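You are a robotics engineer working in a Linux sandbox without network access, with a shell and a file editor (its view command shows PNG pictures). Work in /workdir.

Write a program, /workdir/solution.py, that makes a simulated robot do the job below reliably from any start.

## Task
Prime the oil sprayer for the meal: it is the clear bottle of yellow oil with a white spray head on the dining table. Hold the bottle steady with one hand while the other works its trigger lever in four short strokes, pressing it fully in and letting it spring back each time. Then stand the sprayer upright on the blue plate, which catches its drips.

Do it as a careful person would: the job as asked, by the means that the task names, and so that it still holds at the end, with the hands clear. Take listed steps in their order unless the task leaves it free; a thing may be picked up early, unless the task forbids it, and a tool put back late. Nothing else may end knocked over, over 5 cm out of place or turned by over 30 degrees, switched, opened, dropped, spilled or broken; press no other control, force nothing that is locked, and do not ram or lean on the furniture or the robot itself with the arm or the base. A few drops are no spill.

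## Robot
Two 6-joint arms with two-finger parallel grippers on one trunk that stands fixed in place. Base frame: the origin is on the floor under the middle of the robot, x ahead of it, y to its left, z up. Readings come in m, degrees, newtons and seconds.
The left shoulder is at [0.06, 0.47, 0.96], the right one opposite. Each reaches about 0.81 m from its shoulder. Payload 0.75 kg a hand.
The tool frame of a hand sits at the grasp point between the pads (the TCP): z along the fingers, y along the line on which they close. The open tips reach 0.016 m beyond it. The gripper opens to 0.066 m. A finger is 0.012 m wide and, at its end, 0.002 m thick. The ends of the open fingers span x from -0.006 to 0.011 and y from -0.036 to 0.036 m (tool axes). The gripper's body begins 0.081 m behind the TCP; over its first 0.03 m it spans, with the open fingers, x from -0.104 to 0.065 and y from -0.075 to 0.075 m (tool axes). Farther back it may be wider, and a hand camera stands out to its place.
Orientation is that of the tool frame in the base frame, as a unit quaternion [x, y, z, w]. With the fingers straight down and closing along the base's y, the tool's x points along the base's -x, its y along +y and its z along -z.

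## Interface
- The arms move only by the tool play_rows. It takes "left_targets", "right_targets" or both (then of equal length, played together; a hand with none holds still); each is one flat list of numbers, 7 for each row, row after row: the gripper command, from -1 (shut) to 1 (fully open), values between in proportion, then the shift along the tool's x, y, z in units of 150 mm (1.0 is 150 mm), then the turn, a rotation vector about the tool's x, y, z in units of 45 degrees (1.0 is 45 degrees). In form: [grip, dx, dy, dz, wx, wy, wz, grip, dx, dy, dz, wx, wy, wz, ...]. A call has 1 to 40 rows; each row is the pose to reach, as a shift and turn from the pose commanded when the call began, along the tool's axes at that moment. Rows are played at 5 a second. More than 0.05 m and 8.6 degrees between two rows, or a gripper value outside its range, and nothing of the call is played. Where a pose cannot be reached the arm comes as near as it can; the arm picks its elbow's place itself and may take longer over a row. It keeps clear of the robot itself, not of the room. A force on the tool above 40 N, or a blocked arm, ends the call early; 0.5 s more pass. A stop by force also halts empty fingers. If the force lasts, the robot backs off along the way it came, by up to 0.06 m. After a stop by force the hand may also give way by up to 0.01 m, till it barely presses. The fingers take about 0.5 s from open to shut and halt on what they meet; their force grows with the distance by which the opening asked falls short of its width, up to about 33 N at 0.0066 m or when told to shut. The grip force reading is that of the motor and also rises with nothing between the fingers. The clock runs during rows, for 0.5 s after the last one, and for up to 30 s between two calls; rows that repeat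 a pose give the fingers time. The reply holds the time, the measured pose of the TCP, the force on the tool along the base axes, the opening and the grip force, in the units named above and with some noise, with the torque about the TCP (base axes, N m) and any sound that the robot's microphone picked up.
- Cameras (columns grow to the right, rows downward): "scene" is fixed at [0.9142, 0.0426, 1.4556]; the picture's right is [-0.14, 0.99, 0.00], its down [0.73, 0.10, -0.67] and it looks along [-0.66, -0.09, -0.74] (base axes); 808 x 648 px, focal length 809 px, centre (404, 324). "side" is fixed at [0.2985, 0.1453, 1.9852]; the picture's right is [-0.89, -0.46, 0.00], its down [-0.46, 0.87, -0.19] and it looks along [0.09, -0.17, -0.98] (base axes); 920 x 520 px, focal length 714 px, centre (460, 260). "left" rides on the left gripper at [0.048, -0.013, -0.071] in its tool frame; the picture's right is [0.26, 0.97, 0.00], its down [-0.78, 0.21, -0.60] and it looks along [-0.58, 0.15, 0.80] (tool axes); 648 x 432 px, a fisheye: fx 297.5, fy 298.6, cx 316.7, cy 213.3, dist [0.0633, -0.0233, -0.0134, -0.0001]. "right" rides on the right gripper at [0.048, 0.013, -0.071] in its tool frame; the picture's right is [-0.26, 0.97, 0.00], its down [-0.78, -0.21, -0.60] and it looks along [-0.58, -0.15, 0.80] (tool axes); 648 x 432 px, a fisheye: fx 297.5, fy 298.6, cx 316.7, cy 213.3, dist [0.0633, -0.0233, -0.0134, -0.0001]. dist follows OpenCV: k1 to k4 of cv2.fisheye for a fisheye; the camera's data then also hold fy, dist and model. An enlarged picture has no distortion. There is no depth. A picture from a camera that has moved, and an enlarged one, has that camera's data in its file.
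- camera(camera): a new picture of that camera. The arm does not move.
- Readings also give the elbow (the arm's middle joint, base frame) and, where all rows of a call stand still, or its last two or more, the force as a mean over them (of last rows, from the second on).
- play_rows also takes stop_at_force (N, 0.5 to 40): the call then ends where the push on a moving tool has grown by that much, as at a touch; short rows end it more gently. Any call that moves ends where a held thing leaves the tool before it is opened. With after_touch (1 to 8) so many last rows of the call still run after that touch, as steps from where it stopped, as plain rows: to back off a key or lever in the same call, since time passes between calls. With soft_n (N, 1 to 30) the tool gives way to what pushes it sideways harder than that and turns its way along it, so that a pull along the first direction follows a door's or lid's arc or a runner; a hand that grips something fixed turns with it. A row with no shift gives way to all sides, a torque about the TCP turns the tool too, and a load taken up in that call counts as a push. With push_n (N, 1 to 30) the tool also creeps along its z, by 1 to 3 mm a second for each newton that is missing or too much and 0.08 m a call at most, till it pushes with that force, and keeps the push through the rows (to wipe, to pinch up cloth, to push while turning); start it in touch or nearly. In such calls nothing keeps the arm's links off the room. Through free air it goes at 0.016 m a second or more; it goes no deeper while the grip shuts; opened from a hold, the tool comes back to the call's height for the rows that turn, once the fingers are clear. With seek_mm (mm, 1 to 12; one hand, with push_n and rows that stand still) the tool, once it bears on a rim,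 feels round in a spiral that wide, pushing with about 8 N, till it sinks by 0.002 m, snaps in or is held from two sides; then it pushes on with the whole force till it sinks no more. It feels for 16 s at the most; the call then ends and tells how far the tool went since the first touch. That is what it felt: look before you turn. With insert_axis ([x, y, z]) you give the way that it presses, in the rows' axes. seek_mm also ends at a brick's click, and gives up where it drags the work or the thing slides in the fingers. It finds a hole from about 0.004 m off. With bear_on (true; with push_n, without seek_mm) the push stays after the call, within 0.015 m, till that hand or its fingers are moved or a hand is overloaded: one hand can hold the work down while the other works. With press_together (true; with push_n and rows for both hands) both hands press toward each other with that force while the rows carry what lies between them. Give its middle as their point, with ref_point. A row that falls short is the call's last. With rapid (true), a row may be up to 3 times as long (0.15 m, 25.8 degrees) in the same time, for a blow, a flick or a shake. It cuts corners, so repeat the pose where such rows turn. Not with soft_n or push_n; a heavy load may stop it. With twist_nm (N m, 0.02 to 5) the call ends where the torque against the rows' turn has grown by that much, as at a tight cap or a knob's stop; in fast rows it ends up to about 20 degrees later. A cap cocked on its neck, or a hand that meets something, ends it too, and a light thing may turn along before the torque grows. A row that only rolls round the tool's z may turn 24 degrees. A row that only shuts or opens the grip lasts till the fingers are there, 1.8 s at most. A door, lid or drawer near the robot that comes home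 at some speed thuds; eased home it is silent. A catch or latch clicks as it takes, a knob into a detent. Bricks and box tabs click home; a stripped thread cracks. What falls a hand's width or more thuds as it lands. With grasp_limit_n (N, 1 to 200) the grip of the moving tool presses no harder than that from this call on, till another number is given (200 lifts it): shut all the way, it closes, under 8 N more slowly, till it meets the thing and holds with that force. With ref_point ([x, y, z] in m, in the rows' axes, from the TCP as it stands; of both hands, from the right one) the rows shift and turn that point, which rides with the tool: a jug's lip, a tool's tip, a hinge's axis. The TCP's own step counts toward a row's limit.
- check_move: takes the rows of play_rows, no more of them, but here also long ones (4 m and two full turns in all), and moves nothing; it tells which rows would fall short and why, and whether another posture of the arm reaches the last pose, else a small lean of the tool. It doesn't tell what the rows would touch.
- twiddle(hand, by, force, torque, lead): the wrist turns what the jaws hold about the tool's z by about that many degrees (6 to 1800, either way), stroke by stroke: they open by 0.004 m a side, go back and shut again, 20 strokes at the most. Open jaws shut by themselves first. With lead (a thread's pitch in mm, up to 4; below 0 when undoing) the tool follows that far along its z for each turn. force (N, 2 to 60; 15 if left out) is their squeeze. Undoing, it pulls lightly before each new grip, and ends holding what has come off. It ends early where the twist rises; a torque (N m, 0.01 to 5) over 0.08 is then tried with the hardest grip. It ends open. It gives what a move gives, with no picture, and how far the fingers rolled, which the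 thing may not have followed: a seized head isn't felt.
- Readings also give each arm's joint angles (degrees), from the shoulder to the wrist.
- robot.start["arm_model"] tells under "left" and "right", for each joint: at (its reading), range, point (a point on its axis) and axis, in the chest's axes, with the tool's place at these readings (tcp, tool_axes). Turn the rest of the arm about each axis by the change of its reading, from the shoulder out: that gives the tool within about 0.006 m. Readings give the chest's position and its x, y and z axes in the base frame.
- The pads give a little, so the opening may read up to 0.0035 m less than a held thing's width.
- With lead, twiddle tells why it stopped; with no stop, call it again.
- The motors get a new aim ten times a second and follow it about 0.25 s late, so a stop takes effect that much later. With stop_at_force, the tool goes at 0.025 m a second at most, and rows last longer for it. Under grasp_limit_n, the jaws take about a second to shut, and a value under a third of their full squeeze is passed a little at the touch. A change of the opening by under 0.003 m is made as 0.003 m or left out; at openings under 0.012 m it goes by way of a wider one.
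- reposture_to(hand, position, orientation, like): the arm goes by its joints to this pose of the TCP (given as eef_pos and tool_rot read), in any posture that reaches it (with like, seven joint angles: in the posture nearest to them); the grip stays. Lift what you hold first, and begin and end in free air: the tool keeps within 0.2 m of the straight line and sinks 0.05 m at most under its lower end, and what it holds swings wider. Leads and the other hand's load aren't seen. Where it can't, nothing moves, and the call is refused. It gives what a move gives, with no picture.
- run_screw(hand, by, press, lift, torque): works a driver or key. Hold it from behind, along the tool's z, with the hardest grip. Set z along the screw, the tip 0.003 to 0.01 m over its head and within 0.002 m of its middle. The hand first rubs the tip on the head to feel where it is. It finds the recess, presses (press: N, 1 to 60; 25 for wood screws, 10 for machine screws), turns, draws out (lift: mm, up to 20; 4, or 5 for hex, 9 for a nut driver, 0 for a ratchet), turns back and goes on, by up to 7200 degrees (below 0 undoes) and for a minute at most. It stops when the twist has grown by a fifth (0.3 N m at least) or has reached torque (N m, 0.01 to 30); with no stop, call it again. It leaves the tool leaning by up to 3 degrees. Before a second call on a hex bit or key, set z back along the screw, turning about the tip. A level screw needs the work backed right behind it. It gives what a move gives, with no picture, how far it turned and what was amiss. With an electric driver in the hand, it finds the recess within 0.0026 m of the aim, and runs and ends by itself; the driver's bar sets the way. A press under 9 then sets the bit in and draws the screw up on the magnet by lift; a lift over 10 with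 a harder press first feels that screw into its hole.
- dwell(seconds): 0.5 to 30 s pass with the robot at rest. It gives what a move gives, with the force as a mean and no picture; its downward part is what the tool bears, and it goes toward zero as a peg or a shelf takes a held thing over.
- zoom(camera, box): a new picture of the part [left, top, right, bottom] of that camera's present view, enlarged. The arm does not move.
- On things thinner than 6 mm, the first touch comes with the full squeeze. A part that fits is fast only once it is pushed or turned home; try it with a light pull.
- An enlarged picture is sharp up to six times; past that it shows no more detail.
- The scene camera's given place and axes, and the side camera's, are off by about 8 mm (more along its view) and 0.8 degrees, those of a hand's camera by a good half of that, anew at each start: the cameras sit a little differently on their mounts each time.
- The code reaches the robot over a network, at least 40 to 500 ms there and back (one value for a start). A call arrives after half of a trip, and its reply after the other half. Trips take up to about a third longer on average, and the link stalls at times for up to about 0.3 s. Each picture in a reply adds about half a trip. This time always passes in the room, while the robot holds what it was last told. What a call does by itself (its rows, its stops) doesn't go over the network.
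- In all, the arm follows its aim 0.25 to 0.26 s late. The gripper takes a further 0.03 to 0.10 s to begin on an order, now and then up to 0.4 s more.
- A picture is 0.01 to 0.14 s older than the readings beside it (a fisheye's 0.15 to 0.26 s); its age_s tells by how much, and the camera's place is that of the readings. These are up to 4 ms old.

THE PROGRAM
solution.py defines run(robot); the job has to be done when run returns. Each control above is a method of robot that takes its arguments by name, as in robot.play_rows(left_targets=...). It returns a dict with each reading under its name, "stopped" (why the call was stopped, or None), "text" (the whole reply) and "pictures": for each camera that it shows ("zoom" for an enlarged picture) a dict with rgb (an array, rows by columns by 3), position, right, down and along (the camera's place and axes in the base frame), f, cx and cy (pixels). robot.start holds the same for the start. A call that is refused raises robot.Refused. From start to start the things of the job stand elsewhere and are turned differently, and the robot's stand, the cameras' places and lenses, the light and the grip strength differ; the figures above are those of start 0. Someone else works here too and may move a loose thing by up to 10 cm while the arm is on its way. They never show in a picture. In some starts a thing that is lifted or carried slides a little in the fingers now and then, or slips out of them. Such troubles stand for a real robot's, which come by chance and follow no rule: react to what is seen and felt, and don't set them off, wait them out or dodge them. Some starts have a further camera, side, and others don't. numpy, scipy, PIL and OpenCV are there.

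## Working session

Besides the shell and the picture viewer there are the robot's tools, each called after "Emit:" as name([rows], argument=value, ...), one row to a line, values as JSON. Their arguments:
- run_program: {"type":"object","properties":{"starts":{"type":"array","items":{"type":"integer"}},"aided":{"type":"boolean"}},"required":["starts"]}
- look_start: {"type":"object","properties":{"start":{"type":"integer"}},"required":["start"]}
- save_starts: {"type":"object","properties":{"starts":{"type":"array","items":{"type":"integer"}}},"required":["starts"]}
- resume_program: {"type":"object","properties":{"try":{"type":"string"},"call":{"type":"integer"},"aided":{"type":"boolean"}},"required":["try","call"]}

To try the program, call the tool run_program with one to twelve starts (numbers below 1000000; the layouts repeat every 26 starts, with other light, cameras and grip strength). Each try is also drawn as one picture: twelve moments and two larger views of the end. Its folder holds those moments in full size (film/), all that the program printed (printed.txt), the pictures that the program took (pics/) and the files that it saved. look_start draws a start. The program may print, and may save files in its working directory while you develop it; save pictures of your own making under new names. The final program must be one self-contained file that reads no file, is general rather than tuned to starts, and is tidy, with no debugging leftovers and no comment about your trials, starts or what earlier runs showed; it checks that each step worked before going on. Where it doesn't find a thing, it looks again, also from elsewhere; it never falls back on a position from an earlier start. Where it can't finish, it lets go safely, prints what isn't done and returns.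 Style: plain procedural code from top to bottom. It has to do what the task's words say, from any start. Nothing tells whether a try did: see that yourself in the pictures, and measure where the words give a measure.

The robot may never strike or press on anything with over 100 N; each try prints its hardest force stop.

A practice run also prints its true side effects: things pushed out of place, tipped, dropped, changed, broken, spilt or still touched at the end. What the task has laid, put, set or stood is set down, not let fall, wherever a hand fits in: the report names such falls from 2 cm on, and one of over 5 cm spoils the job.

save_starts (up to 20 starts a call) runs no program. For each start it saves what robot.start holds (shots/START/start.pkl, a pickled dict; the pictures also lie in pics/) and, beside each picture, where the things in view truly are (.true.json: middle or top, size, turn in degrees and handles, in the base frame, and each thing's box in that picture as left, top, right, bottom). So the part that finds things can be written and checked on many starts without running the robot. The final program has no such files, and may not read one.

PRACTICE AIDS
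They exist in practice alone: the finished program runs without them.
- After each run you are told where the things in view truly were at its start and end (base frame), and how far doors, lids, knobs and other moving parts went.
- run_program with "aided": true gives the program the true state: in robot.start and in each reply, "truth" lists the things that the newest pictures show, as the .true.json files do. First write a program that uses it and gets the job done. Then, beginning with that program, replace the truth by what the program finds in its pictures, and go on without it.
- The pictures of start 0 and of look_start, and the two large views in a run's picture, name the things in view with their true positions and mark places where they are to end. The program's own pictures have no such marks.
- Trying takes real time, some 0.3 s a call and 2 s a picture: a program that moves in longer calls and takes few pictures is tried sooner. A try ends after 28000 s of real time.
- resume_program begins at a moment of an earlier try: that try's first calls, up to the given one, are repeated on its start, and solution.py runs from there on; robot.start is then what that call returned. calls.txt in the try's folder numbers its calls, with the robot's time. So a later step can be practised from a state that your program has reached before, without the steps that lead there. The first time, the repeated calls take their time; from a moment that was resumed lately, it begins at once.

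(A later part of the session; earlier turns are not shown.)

Emit:
run_program(starts=[0,1,2,3,4,5,6,7,8,9,10,11], aided=true)

```text
start 0: the program ran to its end; ended at 30 s after 25 calls; force stops 0; side effects: none; picture: runs/008_start0/film.png
truly, at the start (base frame, m): oil sprayer middle [0.487, -0.123, 0.87], turned -35.0 degrees; oil sprayer trigger middle [0.456, -0.101, 0.943], turned to -0.0 degrees (shut 0.0, open 20.0); side plate middle [0.51, 0.07, 0.761], turned 90.0 degrees
truly, at the end (base frame, m): oil sprayer middle [0.487, -0.123, 0.87], turned -35.0 degrees; oil sprayer trigger middle [0.456, -0.101, 0.943], turned to -0.0 degrees (shut 0.0, open 20.0); side plate middle [0.51, 0.07, 0.761], turned 90.0 degrees; mug middle [0.624, -0.367, 0.798], turned -110.0 degrees
truly, parts that move: oil sprayer trigger turns from 0 (shut) to 20 (open) degrees: -0 at the start, -0 to -0 on the way, -0 at the end
  drive left err [-0.7 -3.  -3.2] [-0.   0.1 -0.1] slack [ 0.15  0.84 -0.5 ] F [-14.3, 19.2, -18.5] t 1.8 
  drive right err [ 1.3  0.2 -1.3] [-0.1 -0.  -0.1] slack [ 0.09  0.86 -0.5 ] F [-10.0, -12.5, -12.7] t 1.8 
park left [ 3.4 -1.7 -6.1] [40.6, -18.6, 0.0, 86.7, -3.2, 93.5, 10.1] 3.4
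park right [ 4.   1.7 -5.5] [40.6, -18.7, 0.0, 86.8, -3.1, 93.5, 10.1] 4.8
close right [ 1.2  1.  -0.4] [38.8, -6.1, 0.0, 97.5, -0.2, 61.0, 0.4]
  drive right err [-0.3 -1.6 -6.1] [-0.9  0.4  0.1] slack [0.15 0.31 0.28] F [0.9, 3.2, 5.3] t 14.4 
  drive right err [ 1.2 -1.1 -1.2] [-0.5  0.2 -0.4] slack [ 0.15 -1.05 -0.27] F [0.2, 0.5, -10.6] t 15.6 
  drive right err [ 0.7 -0.1 -2.2] [-0.3  0.   0.3] slack [ 0.06  0.69 -0.48] F [-5.0, -7.0, 7.6] t 17.6 
  drive right err [ 1.6 -1.3  0.6] [ 0.3 -0.2 -0.3] slack [ 0.15 -1.05 -0.23] F [1.9, 3.5, -11.0] t 18.9 
  drive right err [-0.1  0.5  0.7] [ 0.3 -0.2 -0.1] slack [ 0.06 -1.05  0.03] F [3.3, 4.8, -7.6] t 20.1 
  drive right err [-2.1  0.  -0.8] [-0.6  0.2  0.4] slack [-0.11 -0.87  0.23] F [4.7, 8.0, -11.7] t 21.7 
  drive right err [-1.   1.3 -0.8] [0.  0.1 0.1] slack [-0.15  0.79 -0.33] F [-3.1, -6.6, 8.1] t 22.9 
  drive right err [ 1.5 -1.6 -0.8] [ 0.2 -0.2 -0.2] slack [ 0.14  0.78 -0.5 ] F [-5.4, -8.0, 5.9] t 24.7 
  drive right err [ 0.5 -1.1 -0.3] [-0.5 -0.1 -0.4] slack [ 0.12 -1.05 -0.36] F [-0.5, -2.5, -10.2] t 25.9 
  drive right err [-0.2 -1.5 -1.8] [ 0.1 -0.   0.4] slack [ 0.1  -1.05  0.01] F [4.5, 8.8, -13.3] t 27.1 
  drive right err [ 0.1 -1.3  0.4] [-0.1  0.2 -0.3] slack [ 0.15 -0.8  -0.5 ] F [-0.5, -2.3, -10.4] t 28.3 
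  drive right err [ 0.1  0.6 -0.8] [-0.1  0.2 -0. ] slack [ 0.13  0.97 -0.32] F [-2.1, -5.1, 7.0] t 29.6

start 1: the program ran to its end; ended at 31 s after 25 calls; force stops 0; side effects: none; picture: runs/008_start1/film.png
truly, at the start (base frame, m): oil sprayer middle [0.343, -0.22, 0.87], turned 175.0 degrees; oil sprayer trigger middle [0.38, -0.224, 0.943], turned to -0.0 degrees (shut 0.0, open 20.0); side plate middle [0.544, 0.019, 0.761], turned 130.0 degrees; mug middle [0.323, -0.418, 0.798], turned -155.0 degrees
truly, at the end (base frame, m): oil sprayer middle [0.343, -0.22, 0.87], turned 175.0 degrees; oil sprayer trigger middle [0.38, -0.224, 0.943], turned to -0.0 degrees (shut 0.0, open 20.0); side plate middle [0.544, 0.019, 0.761], turned 130.0 degrees; mug middle [0.323, -0.418, 0.798], turned -155.0 degrees; tea jug middle [0.653, -0.378, 0.807], turned -115.0 degrees
truly, parts that move: oil sprayer trigger turns from 0 (shut) to 20 (open) degrees: -0 at the start, -0 to -0 on the way, -0 at the end
  drive left err [-6.4  8.2 -9.3] [-0.3 -0.3 -0.2] slack [ 0.07  1.05 -0.5 ] F [8.7, -10.7, 5.1] t 2.2 
  drive right err [ 1.3  1.3 -2.6] [-0.1 -0.   0. ] slack [-0.02  0.77 -0.5 ] F [-10.0, -11.7, -13.1] t 2.2 
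park left [ 4.1 -2.2 -6. ] [40.5, -18.9, 0.0, 87.0, -3.1, 93.3, 10.2] 4.3
park right [ 3.7  2.2 -5.6] [40.4, -18.7, 0.0, 86.8, -2.9, 93.5, 10.1] 5.7
close left [-0.5  1.  -0.2] [67.9, 41.2, 0.0, 27.3, 0.1, 83.6, 0.0]
  drive left err [ 2.9 -0.5 -0.2] [0.1 0.1 0.1] slack [-0.15  0.87  0.5 ] F [0.6, -2.6, 5.4] t 15.4 
  drive left err [ 3.  -0.3 -1.1] [-0.2  0.2  0.2] slack [-0.15  0.69 -0.08] F [-3.9, 12.5, 7.4] t 17.2 
  drive left err [ 0.4 -0.4 -2.3] [ 0.2 -0.2  0.5] slack [ 0.05 -1.05  0.5 ] F [6.9, -14.2, -9.1] t 18.4 
  drive left err [-2.1  0.8 -3. ] [ 0.3 -0.4 -0.2] slack [ 0.15 -1.05  0.19] F [7.0, -14.9, -10.2] t 19.6 
  drive left err [-0.4 -0.9  0.5] [-0.4  0.1 -0.3] slack [ 0.1  -1.05 -0.37] F [-1.3, 1.0, -5.7] t 20.8 
  drive left err [-0.7 -0.9  0.9] [ 0.   0.4 -0.5] slack [-0.15 -0.91  0.5 ] F [5.5, -14.1, -10.4] t 22.4 
  drive left err [0.6 0.1 4.2] [-0.5 -0.2  0.3] slack [-0.08  1.05 -0.5 ] F [-5.1, 13.5, 4.9] t 24.2 
  drive left err [-0.1  0.2 -0.5] [-0.1 -0.1  0.1] slack [ 0.15  0.95 -0.5 ] F [-6.0, 13.6, 4.9] t 25.5 
  drive left err [-0.4  1.1 -4.4] [ 0.6 -0.1 -0.1] slack [ 0.14 -1.05  0.36] F [4.2, -13.4, -9.9] t 26.7 
  drive left err [-0.2 -0.3  0.4] [ 0.1  0.3 -0. ] slack [ 0.06 -0.97 -0.41] F [-1.6, 1.9, -8.8] t 27.9 
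  drive left err [ 0.  -0.6  3.8] [-0.4 -0.  -0.1] slack [ 0.07  1.05 -0.48] F [-4.8, 11.2, 6.3] t 29.1 
  drive left err [ 0.5 -0.   0.4] [-0.1 -0.2  0.3] slack [-0.08  1.02 -0.29] F [-3.4, 12.1, 5.4] t 30.6

start 2: the program ran to its end; ended at 24 s after 21 calls; force stops 0; side effects: none; picture: runs/008_start2/film.png
truly, at the start (base frame, m): oil sprayer middle [0.59, -0.208, 0.87], turned 71.0 degrees; oil sprayer trigger middle [0.578, -0.243, 0.943], turned to -0.0 degrees (shut 0.0, open 20.0); side plate middle [0.509, 0.045, 0.761], turned -89.0 degrees; mug middle [0.624, -0.367, 0.798], turned -110.0 degrees
truly, at the end (base frame, m): oil sprayer middle [0.59, -0.208, 0.87], turned 71.0 degrees; oil sprayer trigger middle [0.578, -0.243, 0.943], turned to -0.0 degrees (shut 0.0, open 20.0); side plate middle [0.509, 0.045, 0.761], turned -89.0 degrees; mug middle [0.624, -0.367, 0.798], turned -110.0 degrees; tea jug middle [0.829, -0.105, 0.807], turned -70.0 degrees; dinner plate middle [0.85, -0.37, 0.761], turned 90.0 degrees
truly, parts that move: oil sprayer trigger turns from 0 (shut) to 20 (open) degrees: -0 at the start, -0 to -0 on the way, -0 at the end
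  drive left err [ 1.  -1.9 -2.8] [-0.2 -0.1 -0.1] slack [ 0.03  1.05 -0.5 ] F [-18.1, 22.1, -20.4] t 2.0 
  drive right err [ 1.5  1.9 -3.1] [-0.1  0.1  0.1] slack [-0.07  0.62 -0.5 ] F [-12.4, -10.0, -13.5] t 2.0 
park left [ 3.9 -2.4 -6.5] [40.5, -18.8, 0.0, 86.8, -3.0, 93.4, 9.9] 3.9
park right [ 3.3  2.6 -6.2] [40.5, -18.6, 0.0, 86.6, -3.3, 93.7, 10.1] 5.3
close right [ 0.8  1.  -0.7] [26.5, 1.9, 0.0, 88.3, 0.0, 62.0, 0.0]
  drive right err [-1.1 -1.5 -3.9] [-0.5  0.5 -0.2] slack [0.1  0.74 0.36] F [1.6, 2.0, 5.4] t 14.2 
  drive right err [0.9 0.2 0.4] [ 0.2 -0.  -0.4] slack [-0.15 -1.05 -0.15] F [-1.2, -2.4, -7.9] t 15.3 
  drive right err [ 1.6  0.7 -1. ] [-0.2 -0.   0.3] slack [ 0.06  0.77 -0.27] F [-7.0, -6.1, 7.2] t 17.1 
  drive right err [ 1.1 -0.3 -0.9] [-0.5  0.2 -0. ] slack [ 0.15 -1.05  0.5 ] F [7.5, 7.8, -10.5] t 18.6 
  drive right err [ 1.4 -0.6  1.6] [ 0.4 -0.6 -0.7] slack [-0.15  0.81 -0.1 ] F [-8.4, -6.9, 7.0] t 20.4 
  drive right err [-0.   0.  -0.4] [0.2 0.1 0. ] slack [-0.11 -1.04  0.47] F [5.6, 7.3, -12.1] t 21.5 
  drive right err [-0.6  0.7 -0.7] [-0.1  0.2  0.2] slack [ 0.09 -1.03  0.44] F [6.4, 6.7, -10.9] t 22.7 
  drive right err [ 1.6  0.7 -0.9] [-0.   0.2  0.1] slack [ 0.04  0.88 -0.18] F [-6.0, -7.4, 7.4] t 23.8

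start 3: the program ran to its end; ended at 33 s after 22 calls; force stops 0; side effects: none; picture: runs/008_start3/film.png
truly, at the start (base frame, m): oil sprayer middle [0.635, -0.182, 0.87], turned -91.0 degrees; oil sprayer trigger middle [0.636, -0.145, 0.943], turned to -0.0 degrees (shut 0.0, open 20.0); side plate middle [0.494, 0.074, 0.761], turned -5.0 degrees; mug middle [0.624, -0.317, 0.798], turned -110.0 degrees
truly, at the end (base frame, m): oil sprayer middle [0.635, -0.182, 0.87], turned -91.0 degrees; oil sprayer trigger middle [0.636, -0.145, 0.943], turned to -0.0 degrees (shut 0.0, open 20.0); side plate middle [0.494, 0.074, 0.761], turned -5.0 degrees; mug middle [0.624, -0.317, 0.798], turned -110.0 degrees; tea jug middle [0.829, -0.055, 0.807], turned -70.0 degrees; dinner plate middle [0.85, -0.32, 0.761], turned 90.0 degrees
truly, parts that move: oil sprayer trigger turns from 0 (shut) to 20 (open) degrees: -0 at the start, -0 to -0 on the way, -0 at the end
  drive left err [ 0.9 -2.7 -2.3] [0.3 0.2 0.1] slack [0.15 0.12 0.5 ] F [-13.9, 19.4, -17.2] t 2.2 
  drive right err [ 2.1  0.9 -3.5] [-0.1  0.1 -0.1] slack [ 0.09  0.71 -0.5 ] F [-12.5, -9.8, -13.4] t 2.2 
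park left [ 4.2 -2.4 -6.8] [40.7, -18.8, 0.0, 86.8, -3.3, 93.5, 10.1] 4.1
park right [ 3.7  2.  -5.8] [40.5, -18.6, 0.0, 86.7, -3.1, 93.6, 10.1] 5.7
close right [-0.4  0.6 -2.5] [26.3, 11.3, 0.0, 75.7, -0.2, 64.8, 0.0]
  drive right err [-1.4 -2.3 -1. ] [-0.3  0.3 -0.2] slack [0.15 1.05 0.07] F [2.6, 2.0, 5.9] t 18.4 
  drive right err [ 1.2 -4.  -1.7] [-0.8  0.1 -0.6] slack [ 0.12  0.84 -0.46] F [-10.2, -8.1, 6.4] t 21.0 
  drive right err [ 0.7 -0.9 -1.1] [ 0.4 -0.  -0.1] slack [ 0.15 -1.05 -0.01] F [4.9, 3.4, -7.7] t 22.5 
  drive right err [-0.6  0.3 -1.9] [-0.4  0.4  0.6] slack [ 0.15 -1.05  0.27] F [9.4, 9.2, -10.6] t 24.8 
  drive right err [-1.1  0.6  1.3] [ 0.1 -0.  -0.2] slack [-0.12 -0.88 -0.47] F [-1.3, -3.6, -8.3] t 26.3 
  drive right err [-0.6 -0.2  0.8] [ 0.4 -0.2 -0.4] slack [-0.15  1.05 -0.47] F [-10.4, -8.5, 7.0] t 28.4 
  drive right err [-0.2 -0.6 -2. ] [-0.2  0.3  0.5] slack [ 0.07 -1.05  0.19] F [8.3, 10.2, -10.9] t 29.9 
  drive right err [-0.3  0.1 -0.7] [-0.1  0.4 -0.1] slack [ 0.12 -1.   -0.44] F [-0.5, -1.9, -8.3] t 31.4 
  drive right err [0.8 0.5 0.6] [-0.2 -0.2 -0. ] slack [-0.15  0.93 -0.25] F [-8.6, -8.2, 6.4] t 32.9

start 4: the program ran to its end; ended at 31 s after 26 calls; force stops 0; side effects: none; picture: runs/008_start4/film.png
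truly, at the start (base frame, m): oil sprayer middle [0.536, -0.122, 0.87], turned -62.0 degrees; oil sprayer trigger middle [0.519, -0.089, 0.943], turned to -0.0 degrees (shut 0.0, open 20.0); side plate middle [0.51, 0.07, 0.761], turned 90.0 degrees
truly, at the end (base frame, m): oil sprayer middle [0.536, -0.122, 0.87], turned -62.0 degrees; oil sprayer trigger middle [0.519, -0.089, 0.943], turned to -0.0 degrees (shut 0.0, open 20.0); side plate middle [0.51, 0.07, 0.761], turned 90.0 degrees; mug middle [0.624, -0.367, 0.798], turned -110.0 degrees; tea jug middle [0.829, -0.105, 0.807], turned -70.0 degrees
truly, parts that move: oil sprayer trigger turns from 0 (shut) to 20 (open) degrees: -0 at the start, -0 to -0 on the way, -0 at the end
  drive left err [ 0.5 -0.2 -3.6] [-0.2 -0.2  0.1] slack [-0.02  1.05 -0.5 ] F [-12.6, 16.9, -13.9] t 2.0 
  drive right err [ 1.4 -2.  -2.5] [-0.  -0.1 -0.1] slack [ 0.1   0.77 -0.5 ] F [-11.5, 11.5, -14.0] t 2.0 
park left [ 2.5 -2.9 -5.4] [40.3, -18.7, 0.0, 86.9, -3.0, 93.3, 9.9] 4.1
park right [ 3.5  3.  -5.4] [40.5, -18.9, 0.0, 87.1, -3.2, 93.3, 9.7] 6.5
close right [ 0.4  1.7 -0.3] [35.7, 1.0, 0.0, 89.4, -0.2, 61.9, 0.2]
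  drive right err [ 1.  -2.7 -4.1] [-0.4  0.4 -0.2] slack [0.15 0.7  0.26] F [1.1, 3.3, 6.4] t 15.5 
  drive right err [ 0.5 -0.5 -1. ] [-0.5 -0.  -0. ] slack [ 0.15 -1.05 -0.47] F [0.7, -2.2, -9.5] t 16.7 
  drive right err [ 0.7 -0.7 -1.7] [-0.3  0.2 -0.4] slack [-0.15  0.76 -0.21] F [-5.7, -8.2, 7.9] t 18.5 
  drive right err [ 0.2  2.2 -0.9] [-0.2 -0.2  0.5] slack [ 0.13 -1.05  0.5 ] F [6.4, 9.0, -11.6] t 20.2 
  drive right err [-0.4 -0.7  1.1] [ 0.6  0.1 -0.1] slack [-0.06 -0.77  0.23] F [4.8, 11.1, -11.8] t 21.3 
  drive right err [ 1.4 -1.9  1.6] [ 0.1 -0.2 -0.6] slack [-0.02  1.05 -0.44] F [-6.6, -7.0, 5.4] t 23.1 
  drive right err [-0.  -0.6 -2.5] [-0.3 -0.  -0.3] slack [0.07 0.59 0.27] F [-0.9, -2.6, 5.9] t 24.3 
  drive right err [-0.5 -1.3 -2.3] [-0.3  0.4  0.1] slack [-0.03 -1.05  0.24] F [3.5, 10.4, -11.6] t 25.4 
  drive right err [-0.3  1.3 -0. ] [-0.   0.2  0.2] slack [ 0.08 -1.   -0.38] F [-0.8, -3.4, -8.1] t 26.6 
  drive right err [-0.  -2.2 -0.4] [ 0.3 -0.1 -0.2] slack [-0.02 -1.05  0.14] F [5.3, 8.4, -9.2] t 27.8 
  drive right err [ 0.1 -0.3  1.7] [-0.  -0.1  0. ] slack [ 0.15 -0.8  -0.5 ] F [-1.7, -4.4, -8.8] t 28.9 
  drive right err [-0.7  0.4 -2.2] [-0.5  0.2 -0.2] slack [-0.06  0.76 -0.28] F [-4.8, -9.8, 7.3] t 30.1 
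  drive right err [-0.6 -0.2  0.2] [0.2 0.  0.3] slack [-0.08 -0.88  0.18] F [6.5, 11.2, -11.7] t 31.3

start 5: the program ran to its end; ended at 29 s after 23 calls; force stops 0; side effects: none; picture: runs/008_start5/film.png
truly, at the start (base frame, m): oil sprayer middle [0.627, -0.172, 0.87], turned 152.0 degrees; oil sprayer trigger middle [0.66, -0.19, 0.943], turned to -0.0 degrees (shut 0.0, open 20.0); side plate middle [0.51, 0.12, 0.761], turned 90.0 degrees; mug middle [0.624, -0.317, 0.798], turned -110.0 degrees
truly, at the end (base frame, m): oil sprayer middle [0.627, -0.172, 0.87], turned 152.0 degrees; oil sprayer trigger middle [0.66, -0.19, 0.943], turned to -0.0 degrees (shut 0.0, open 20.0); side plate middle [0.51, 0.12, 0.761], turned 90.0 degrees; mug middle [0.624, -0.317, 0.798], turned -110.0 degrees; tea jug middle [0.829, -0.055, 0.807], turned -70.0 degrees; dinner plate middle [0.85, -0.32, 0.761], turned 90.0 degrees
truly, parts that move: oil sprayer trigger turns from 0 (shut) to 20 (open) degrees: -0 at the start, -0 to -0 on the way, -0 at the end
  drive left err [ 0.7 -1.4 -3.3] [ 0.3  0.1 -0. ] slack [ 0.05  0.67 -0.5 ] F [-10.4, 20.3, -17.7] t 1.9 
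  drive right err [ 1.5 -0.  -1.9] [-0.1  0.3 -0.1] slack [ 0.15  0.64 -0.29] F [-15.9, -13.3, -15.1] t 1.9 
park left [ 3.8 -2.3 -6.3] [40.5, -18.6, 0.0, 86.6, -3.1, 93.6, 10.0] 3.5
park right [ 3.9  2.1 -6.5] [40.5, -18.8, 0.0, 86.8, -3.1, 93.5, 10.0] 5.1
close right [-0.5  0.7 -1.3] [27.9, 10.9, 0.0, 76.2, 0.2, 65.0, -0.3]
  drive right err [-0.5 -2.2 -1.8] [-0.5  0.4 -0.3] slack [0.15 1.05 0.32] F [3.3, 3.6, 5.8] t 15.5 
  drive right err [ 2.7 -1.  -0.1] [-0.2 -0.3 -0.5] slack [0.   0.64 0.1 ] F [-9.0, -8.9, 6.4] t 17.6 
  drive right err [ 0.3 -0.9 -2.1] [ 0.  -0.1  0.2] slack [ 0.15 -1.05  0.34] F [8.5, 10.5, -10.4] t 19.0 
  drive right err [ 0.1 -0.2  0.5] [ 0.2 -0.  -0. ] slack [ 0.15 -0.98 -0.5 ] F [-1.7, -2.7, -10.1] t 20.3 
  drive right err [-0.3  1.3 -2.2] [-0.2  0.4  0.6] slack [ 0.15 -1.05  0.46] F [9.7, 9.7, -10.5] t 22.1 
  drive right err [-0.6 -0.9  0.3] [ 0.1 -0.  -0.5] slack [-0.01 -1.04  0.07] F [1.0, -0.7, -8.4] t 23.4 
  drive right err [1.2 0.2 0.4] [ 0.4 -0.2 -0.1] slack [-0.07  0.91 -0.27] F [-9.9, -9.5, 6.7] t 25.3 
  drive right err [0.4 1.1 0.7] [-0.3 -0.1  0. ] slack [ 0.06 -1.05  0.5 ] F [9.7, 9.1, -10.8] t 26.6 
  drive right err [-0.2  1.  -2.6] [-0.2  0.2  0.2] slack [-0.15  0.71  0.5 ] F [1.1, 2.2, 5.6] t 27.9 
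  drive right err [ 0.2 -0.5 -1.9] [-0.2  0.2  0.1] slack [-0.04 -1.05  0.47] F [7.1, 9.8, -11.1] t 29.2

start 6: the program ran to its end; ended at 29 s after 24 calls; force stops 0; side effects: none; picture: runs/008_start6/film.png
truly, at the start (base frame, m): oil sprayer middle [0.559, -0.042, 0.87], turned -9.0 degrees; oil sprayer trigger middle [0.522, -0.037, 0.943], turned to -0.0 degrees (shut 0.0, open 20.0); side plate middle [0.51, 0.12, 0.761], turned 90.0 degrees; mug middle [0.624, -0.317, 0.798], turned -110.0 degrees
truly, at the end (base frame, m): oil sprayer middle [0.559, -0.042, 0.87], turned -9.0 degrees; oil sprayer trigger middle [0.522, -0.037, 0.943], turned to -0.0 degrees (shut 0.0, open 20.0); side plate middle [0.51, 0.12, 0.761], turned 90.0 degrees; mug middle [0.624, -0.317, 0.798], turned -110.0 degrees; tea jug middle [0.829, -0.055, 0.807], turned -70.0 degrees; napkin middle [0.79, 0.19, 0.75], its own corners [[0.95, 0.03, 0.75], [0.95, 0.35, 0.75], [0.63, 0.35, 0.75], [0.63, 0.03, 0.75]], 100% lying open
truly, parts that move: oil sprayer trigger turns from 0 (shut) to 20 (open) degrees: -0 at the start, -0 to -0 on the way, -0 at the end
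  drive left err [ 1.5 -1.6 -2.4] [0.  0.2 0.1] slack [-0.04  0.61 -0.38] F [-12.8, 9.9, -12.9] t 1.6 
  drive right err [-1.7 -1.8 -4.9] [0.1 0.  0.1] slack [-0.    1.05 -0.5 ] F [-13.1, -16.3, -13.3] t 1.6 
park left [ 3.9 -2.1 -5.8] [40.5, -18.7, 0.0, 86.8, -3.0, 93.4, 10.0] 3.0
park right [ 2.6  2.8 -5.4] [40.4, -18.7, 0.0, 86.9, -3.2, 93.3, 9.9] 5.1
close right [ 0.2  0.5 -1.9] [40.3, 15.4, 0.0, 69.8, 0.0, 67.0, 0.1]
  drive right err [-0.3 -3.6 -3.1] [-0.8  0.4 -0.3] slack [0.15 1.05 0.05] F [0.6, -2.0, 6.2] t 14.7 
  drive right err [0.1 0.7 0.4] [ 0.1  0.  -0. ] slack [ 0.11  1.02 -0.33] F [-5.1, -12.2, 5.9] t 15.9 
  drive right err [ 1.1 -1.1  1.7] [-0.1 -0.1 -0.1] slack [ 0.02  1.05 -0.5 ] F [-7.5, -10.3, 6.8] t 17.9 
  drive right err [ 1.1  0.2 -0.8] [-0.2 -0.1 -0. ] slack [ 0.15  0.81 -0.27] F [-5.5, -11.6, 6.4] t 19.1 
  drive right err [-0.9 -1.4 -3.3] [-0.3  0.3  0.1] slack [ 0.15 -1.05  0.2 ] F [7.6, 10.9, -10.5] t 20.7 
  drive right err [-0.1  0.2 -0. ] [ 0.4 -0.2  0. ] slack [ 0.12 -1.05 -0.5 ] F [1.3, -0.9, -8.4] t 21.9 
  drive right err [0.4 0.1 0.8] [ 0.4 -0.2 -0.2] slack [-0.15  1.   -0.43] F [-8.0, -10.0, 5.3] t 23.7 
  drive right err [ 0.1 -0.9 -3.5] [-0.5  0.3 -0. ] slack [-0.09 -1.05  0.5 ] F [4.8, 9.7, -11.1] t 25.0 
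  drive right err [-0.5 -0.9 -1. ] [-0.5  0.1 -0. ] slack [ 0.13 -1.02  0.37] F [5.5, 9.8, -9.9] t 26.2 
  drive right err [-0.4  0.8  2.5] [ 0.2 -0.   0. ] slack [-0.15  1.05 -0.49] F [-6.6, -10.5, 6.4] t 27.4 
  drive right err [-0.2  0.8  1.1] [ 0.5 -0.1  0.1] slack [-0.15  1.05 -0.44] F [-4.5, -8.4, 5.9] t 28.6

start 7: the program ran to its end; ended at 29 s after 24 calls; force stops 0; side effects: none; picture: runs/008_start7/film.png
truly, at the start (base frame, m): oil sprayer middle [0.559, -0.131, 0.87], turned 138.0 degrees; oil sprayer trigger middle [0.587, -0.156, 0.943], turned to -0.0 degrees (shut 0.0, open 20.0); side plate middle [0.51, 0.07, 0.761], turned 90.0 degrees
truly, at the end (base frame, m): oil sprayer middle [0.559, -0.131, 0.87], turned 138.0 degrees; oil sprayer trigger middle [0.587, -0.156, 0.943], turned to -0.0 degrees (shut 0.0, open 20.0); side plate middle [0.51, 0.07, 0.761], turned 90.0 degrees; mug middle [0.624, -0.367, 0.798], turned -110.0 degrees; tea jug middle [0.829, -0.105, 0.807], turned -70.0 degrees
truly, parts that move: oil sprayer trigger turns from 0 (shut) to 20 (open) degrees: -0 at the start, -0 to -0 on the way, -0 at the end
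  drive left err [-5.1  3.6 -5.5] [-0.9 -0.6 -0.1] slack [ 0.15  1.05 -0.5 ] F [10.8, -15.8, 7.3] t 2.0 
  drive right err [ 1.2 -0.6 -2.5] [ 0.2  0.1 -0. ] slack [-0.03  0.77 -0.5 ] F [-12.1, 12.5, -13.1] t 2.0 
park left [ 3.7 -2.5 -6.2] [40.4, -18.8, 0.0, 86.8, -2.9, 93.5, 9.9] 4.2
park right [ 3.2  3.2 -6.2] [40.4, -18.9, 0.0, 87.0, -3.1, 93.3, 9.6] 6.6
close right [ 0.2  0.7 -2.2] [34.6, 3.7, 0.0, 85.7, -0.3, 62.9, 0.4]
  drive right err [ 0.9 -1.1 -4.5] [-0.7  0.5 -0.2] slack [0.15 0.53 0.5 ] F [-0.5, 0.6, 5.4] t 15.8 
  drive right err [-0.3 -1.  -1.6] [-0.5  0.1  0.2] slack [ 0.15 -1.05  0.28] F [8.3, 11.4, -8.9] t 16.9 
  drive right err [ 0.  -0.8 -3.7] [-0.5  0.  -0.2] slack [-0.15  0.45 -0.32] F [-6.9, -9.4, 7.2] t 18.8 
  drive right err [ 0.6 -1.2 -3. ] [-0.2 -0.2 -0.2] slack [-0.07 -1.05  0.5 ] F [6.6, 10.2, -8.9] t 20.0 
  drive right err [-0.4  0.3  0.8] [ 0. -0.  0.] slack [ 0.08 -0.92  0.48] F [7.1, 8.8, -11.1] t 21.2 
  drive right err [0.2 1.5 1.3] [0.3 0.  0.6] slack [ 0.15 -0.77  0.37] F [7.8, 9.9, -11.0] t 22.7 
  drive right err [-0.8  0.3  1.5] [ 0.3 -0.1 -0.1] slack [-0.03  1.05 -0.5 ] F [-4.0, -8.7, 8.0] t 23.9 
  drive right err [ 0.3 -0.9 -0.4] [ 0.2 -0.3 -0.4] slack [-0.15  0.77 -0.42] F [-8.7, -9.5, 5.9] t 25.7 
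  drive right err [ 0.3 -0.4 -1.6] [-0.4  0.5  0.3] slack [ 0.08 -0.99  0.41] F [5.5, 10.7, -11.1] t 26.9 
  drive right err [-0.1 -0.1 -2.3] [-0.3  0.1  0.1] slack [ 0.15  0.72 -0.45] F [-5.5, -10.2, 6.7] t 28.1 
  drive right err [0.4 0.5 0.4] [-0.1 -0.1 -0.1] slack [ 0.13 -1.05  0.18] F [3.0, 4.9, -10.1] t 29.2

start 8: the program ran to its end; ended at 35 s after 27 calls; force stops 0; side effects: none; picture: runs/008_start8/film.png
truly, at the start (base frame, m): oil sprayer middle [0.604, -0.129, 0.87], turned -47.0 degrees; oil sprayer trigger middle [0.579, -0.102, 0.943], turned to -0.0 degrees (shut 0.0, open 20.0); side plate middle [0.51, 0.12, 0.761], turned 90.0 degrees; mug middle [0.624, -0.317, 0.798], turned -110.0 degrees
truly, at the end (base frame, m): oil sprayer middle [0.604, -0.129, 0.87], turned -47.0 degrees; oil sprayer trigger middle [0.579, -0.102, 0.943], turned to -0.0 degrees (shut 0.0, open 20.0); side plate middle [0.51, 0.12, 0.761], turned 90.0 degrees; mug middle [0.624, -0.317, 0.798], turned -110.0 degrees; tea jug middle [0.829, -0.055, 0.807], turned -70.0 degrees; dinner plate middle [0.85, -0.32, 0.761], turned 90.0 degrees
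truly, parts that move: oil sprayer trigger turns from 0 (shut) to 20 (open) degrees: -0 at the start, -0 to -0 on the way, -0 at the end
  drive left err [ 0.3  0.1 -3. ] [-0.   0.  -0.1] slack [-0.04  1.05 -0.5 ] F [-14.0, 16.6, -15.7] t 1.7 
  drive right err [ 2.4  1.6 -0.8] [-0.  -0.1 -0.1] slack [0.07 0.52 0.1 ] F [-11.9, -14.6, -15.0] t 1.7 
park left [ 3.5 -1.9 -5.9] [40.6, -18.6, 0.0, 86.7, -3.1, 93.5, 10.0] 3.5
park right [ 3.6  2.1 -5.2] [40.7, -18.6, 0.0, 86.9, -3.3, 93.5, 10.2] 5.0
close right [-0.1  0.8 -2.2] [31.7, 11.7, 0.0, 75.1, -0.2, 65.2, 0.0]
  drive right err [-1.7  0.1  0.6] [-0.2  0.1  0.2] slack [-0.03  1.05  0.25] F [0.3, 1.9, 6.5] t 15.8 
  drive right err [ 3.6 -1.7  0.2] [-0.2 -0.1 -0.5] slack [0.15 0.79 0.05] F [-8.8, -8.8, 6.7] t 18.1 
  drive right err [ 1.  -1.1 -1.6] [ 0.3 -0.   0. ] slack [ 0.15 -1.05  0.44] F [6.7, 8.6, -7.7] t 19.4 
  drive right err [-0.6  0.9 -1.1] [-0.4  0.  -0.1] slack [-0.05 -1.05  0.01] F [-0.9, -3.0, -8.4] t 20.8 
  drive right err [-1.2  1.9 -0.1] [-0.1  0.1  0.6] slack [ 0.02 -0.99  0.4 ] F [9.2, 10.3, -11.7] t 22.6 
  drive right err [0.4 1.5 1.7] [ 0.6  0.  -0.3] slack [-0.15 -0.3  -0.08] F [-2.2, -3.7, -4.1] t 24.0 
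  drive right err [1.7 0.1 3.4] [ 0.6 -0.6 -0.3] slack [-0.05  0.49  0.5 ] F [1.4, 3.6, 2.7] t 25.3 
  drive right err [-0.2 -0.6 -0.3] [ 0.  -0.1  0.4] slack [0.15 1.05 0.14] F [0.9, 1.5, 5.2] t 26.6 
  drive right err [ 0.  -0.6 -0.5] [-0.2 -0.  -0.5] slack [-0.15  0.88 -0.28] F [-9.1, -9.1, 7.1] t 28.5 
  drive right err [-0.9 -1.  -4.5] [-0.5  0.2  0.1] slack [-0.14 -1.05  0.29] F [7.8, 9.6, -11.8] t 29.9 
  drive right err [0.7 1.  0.8] [-0.2  0.1  0.1] slack [-0.02 -1.02 -0.22] F [-1.6, -0.4, -10.9] t 31.2 
  drive right err [-0.7 -0.2  3.7] [0.2 0.1 0.1] slack [0.06 1.05 0.19] F [1.7, 1.9, 5.7] t 32.5 
  drive right err [0.2 0.4 2.3] [ 0.1 -0.   0.1] slack [ 0.15  1.05 -0.5 ] F [-8.8, -9.9, 6.5] t 33.9 
  drive right err [ 0.   0.5 -1.9] [-0.1  0.3  0.1] slack [ 0.15  0.88 -0.41] F [-6.0, -8.6, 6.8] t 35.2

start 9: the program ran to its end; ended at 36 s after 22 calls; force stops 0; side effects: none; picture: runs/008_start9/film.png
truly, at the start (base frame, m): oil sprayer middle [0.461, -0.06, 0.87], turned 112.0 degrees; oil sprayer trigger middle [0.475, -0.095, 0.943], turned to -0.0 degrees (shut 0.0, open 20.0); side plate middle [0.47, 0.115, 0.761], turned 3.0 degrees
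truly, at the end (base frame, m): oil sprayer middle [0.461, -0.06, 0.87], turned 112.0 degrees; oil sprayer trigger middle [0.475, -0.095, 0.943], turned to -0.0 degrees (shut 0.0, open 20.0); side plate middle [0.47, 0.115, 0.761], turned 3.0 degrees; mug middle [0.624, -0.267, 0.798], turned -110.0 degrees
truly, parts that move: oil sprayer trigger turns from 0 (shut) to 20 (open) degrees: -0 at the start, -0 to -0 on the way, -0 at the end
  drive left err [ 0.8 -0.7 -1.5] [-0.1  0.  -0.1] slack [-0.06  1.05 -0.5 ] F [-15.0, 18.9, -18.8] t 2.2 
  drive right err [-2.2  1.5 -3.3] [-0.1 -0.1 -0.1] slack [ 0.02  1.05 -0.5 ] F [-14.4, 12.5, -13.1] t 2.2 
park left [ 3.5 -2.5 -6.1] [40.4, -18.8, 0.0, 86.9, -3.1, 93.2, 10.1] 4.4
park right [ 3.4  2.7 -5.1] [40.5, -18.7, 0.0, 86.9, -3.2, 93.4, 9.8] 7.1
close right [ 0.7  1.7 -0.8] [46.0, -1.5, 0.0, 92.2, -0.3, 61.9, 0.4]
  drive right err [-0.9 -1.3 -4. ] [-0.7  0.1  0.1] slack [0.08 0.63 0.24] F [0.5, 2.1, 7.0] t 20.7 
  drive right err [ 0.8 -0.6 -0.7] [-0.4 -0.1 -0.2] slack [-0.09 -1.05 -0.36] F [-0.9, -1.0, -11.6] t 22.3 
  drive right err [ 2.5  0.4 -0.3] [-0.2  0.1 -0.2] slack [ 0.15  0.92 -0.07] F [-3.9, -6.6, 7.7] t 25.1 
  drive right err [ 1.5 -0.6 -0.5] [ 0.1 -0.  -0.1] slack [ 0.15 -0.57  0.5 ] F [4.1, 7.5, -6.5] t 26.7 
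  drive right err [ 0.6  0.9 -0.6] [-0.2 -0.1 -0.1] slack [ 0.15 -1.05  0.5 ] F [4.6, 8.2, -11.4] t 29.3 
  drive right err [ 1.7 -0.7  1.3] [ 0.7 -0.3 -0.2] slack [ 0.08  0.96 -0.5 ] F [-4.8, -9.8, 6.6] t 31.5 
  drive right err [ 1.  -0.4 -1. ] [-0.2  0.1 -0.2] slack [ 0.15 -0.14 -0.34] F [-1.0, -0.7, -3.5] t 33.0 
  drive right err [ 0.2 -1.  -1.4] [-0.3  0.2 -0. ] slack [ 0.15 -1.05  0.39] F [4.7, 9.9, -12.4] t 34.7 
  drive right err [-1.6  0.2 -0.9] [ 0.1  0.1 -0.1] slack [-0.15  0.95 -0.5 ] F [-2.7, -9.7, 7.5] t 36.2

start 10: the program ran to its end; ended at 0 s after 1 calls; force stops 0; side effects: none; picture: runs/008_start10/film.png
truly, at the start (base frame, m): oil sprayer middle [0.545, -0.191, 0.87], turned -142.0 degrees; oil sprayer trigger middle [0.575, -0.167, 0.943], turned to -0.0 degrees (shut 0.0, open 20.0); side plate middle [0.483, -0.018, 0.761], turned -91.0 degrees; mug middle [0.624, -0.367, 0.798], turned -110.0 degrees
truly, at the end (base frame, m): oil sprayer middle [0.545, -0.191, 0.87], turned -142.0 degrees; oil sprayer trigger middle [0.575, -0.167, 0.943], turned to -0.0 degrees (shut 0.0, open 20.0); side plate middle [0.483, -0.018, 0.761], turned -91.0 degrees; mug middle [0.624, -0.367, 0.798], turned -110.0 degrees
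truly, parts that move: oil sprayer trigger turns from 0 (shut) to 20 (open) degrees: -0 at the start, -0 to -0 on the way, -0 at the end
TROUBLE row 4 steps farther than a row can; nothing moved

start 11: the program ran to its end; ended at 28 s after 23 calls; force stops 0; side effects: none; picture: runs/008_start11/film.png
truly, at the start (base frame, m): oil sprayer middle [0.536, -0.176, 0.87], turned -169.0 degrees; oil sprayer trigger middle [0.573, -0.169, 0.943], turned to -0.0 degrees (shut 0.0, open 20.0); side plate middle [0.478, 0.054, 0.761], turned -90.0 degrees; mug middle [0.624, -0.367, 0.798], turned -110.0 degrees
truly, at the end (base frame, m): oil sprayer middle [0.536, -0.176, 0.87], turned -169.0 degrees; oil sprayer trigger middle [0.573, -0.169, 0.943], turned to -0.0 degrees (shut 0.0, open 20.0); side plate middle [0.478, 0.054, 0.761], turned -90.0 degrees; mug middle [0.624, -0.367, 0.798], turned -110.0 degrees; tea jug middle [0.829, -0.105, 0.807], turned -70.0 degrees
truly, parts that move: oil sprayer trigger turns from 0 (shut) to 20 (open) degrees: -0 at the start, -0 to -0 on the way, -0 at the end
  drive left err [ 1.4 -1.6 -3.7] [-0.   0.  -0.1] slack [-0.02  1.05 -0.5 ] F [-14.5, 18.7, -16.9] t 2.0 
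  drive right err [ 1.9  1.8 -4.2] [-0.   0.2 -0. ] slack [ 0.05  0.65 -0.5 ] F [-14.5, -12.7, -15.2] t 2.0 
park left [ 3.5 -2.4 -5.6] [40.5, -18.7, 0.0, 86.9, -3.1, 93.5, 10.0] 4.0
park right [ 4.4  2.8 -7.1] [40.6, -19.0, 0.0, 86.9, -3.2, 93.4, 10.1] 5.4
close right [ 1.   0.9 -0.5] [31.8, -5.4, 0.0, 96.8, 0.0, 60.7, 0.2]
  drive right err [ 0.2 -3.5 -7.1] [-0.9  0.6 -0.3] slack [0.12 0.22 0.22] F [1.1, 1.8, 5.9] t 15.2 
  drive right err [ 1.4 -1.  -1.5] [-0.2  0.1 -0.2] slack [ 0.15 -1.05 -0.39] F [-0.4, -2.2, -8.6] t 16.5 
  drive right err [ 0.9  0.7 -4.9] [-0.7  0.4 -0.1] slack [-0.13  0.26  0.08] F [-5.4, -7.9, 7.7] t 18.3 
  drive right err [ 0.9  1.3 -1.3] [0.1 0.1 0. ] slack [ 0.1  -1.05  0.5 ] F [8.1, 8.3, -10.2] t 19.6 
  drive right err [-0.3  0.3  0.5] [ 0.1 -0.   0. ] slack [ 0.09 -0.97  0.49] F [7.4, 9.2, -10.3] t 20.8 
  drive right err [ 0.6  0.5 -0.2] [ 0.2 -0.3  0.2] slack [ 0.15 -1.05  0.5 ] F [7.0, 8.5, -11.1] t 22.4 
  drive right err [ 0.3 -1.1 -1.5] [-0.  -0.3 -0.2] slack [-0.12  0.55 -0.49] F [-7.7, -7.9, 6.2] t 24.3 
  drive right err [-1.4 -0.4 -0.9] [-0.5  0.2  0.2] slack [ 0.03 -0.96  0.27] F [5.7, 9.1, -11.3] t 25.5 
  drive right err [-0.5 -1.  -3.3] [-0.4  0.7 -0. ] slack [-0.06  0.92 -0.5 ] F [-5.5, -9.9, 7.3] t 26.7 
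  drive right err [-0.4  0.3 -1. ] [-0.2 -0.  -0. ] slack [ 0.03 -0.62 -0.42] F [-1.7, -4.7, -5.4] t 28.0
```

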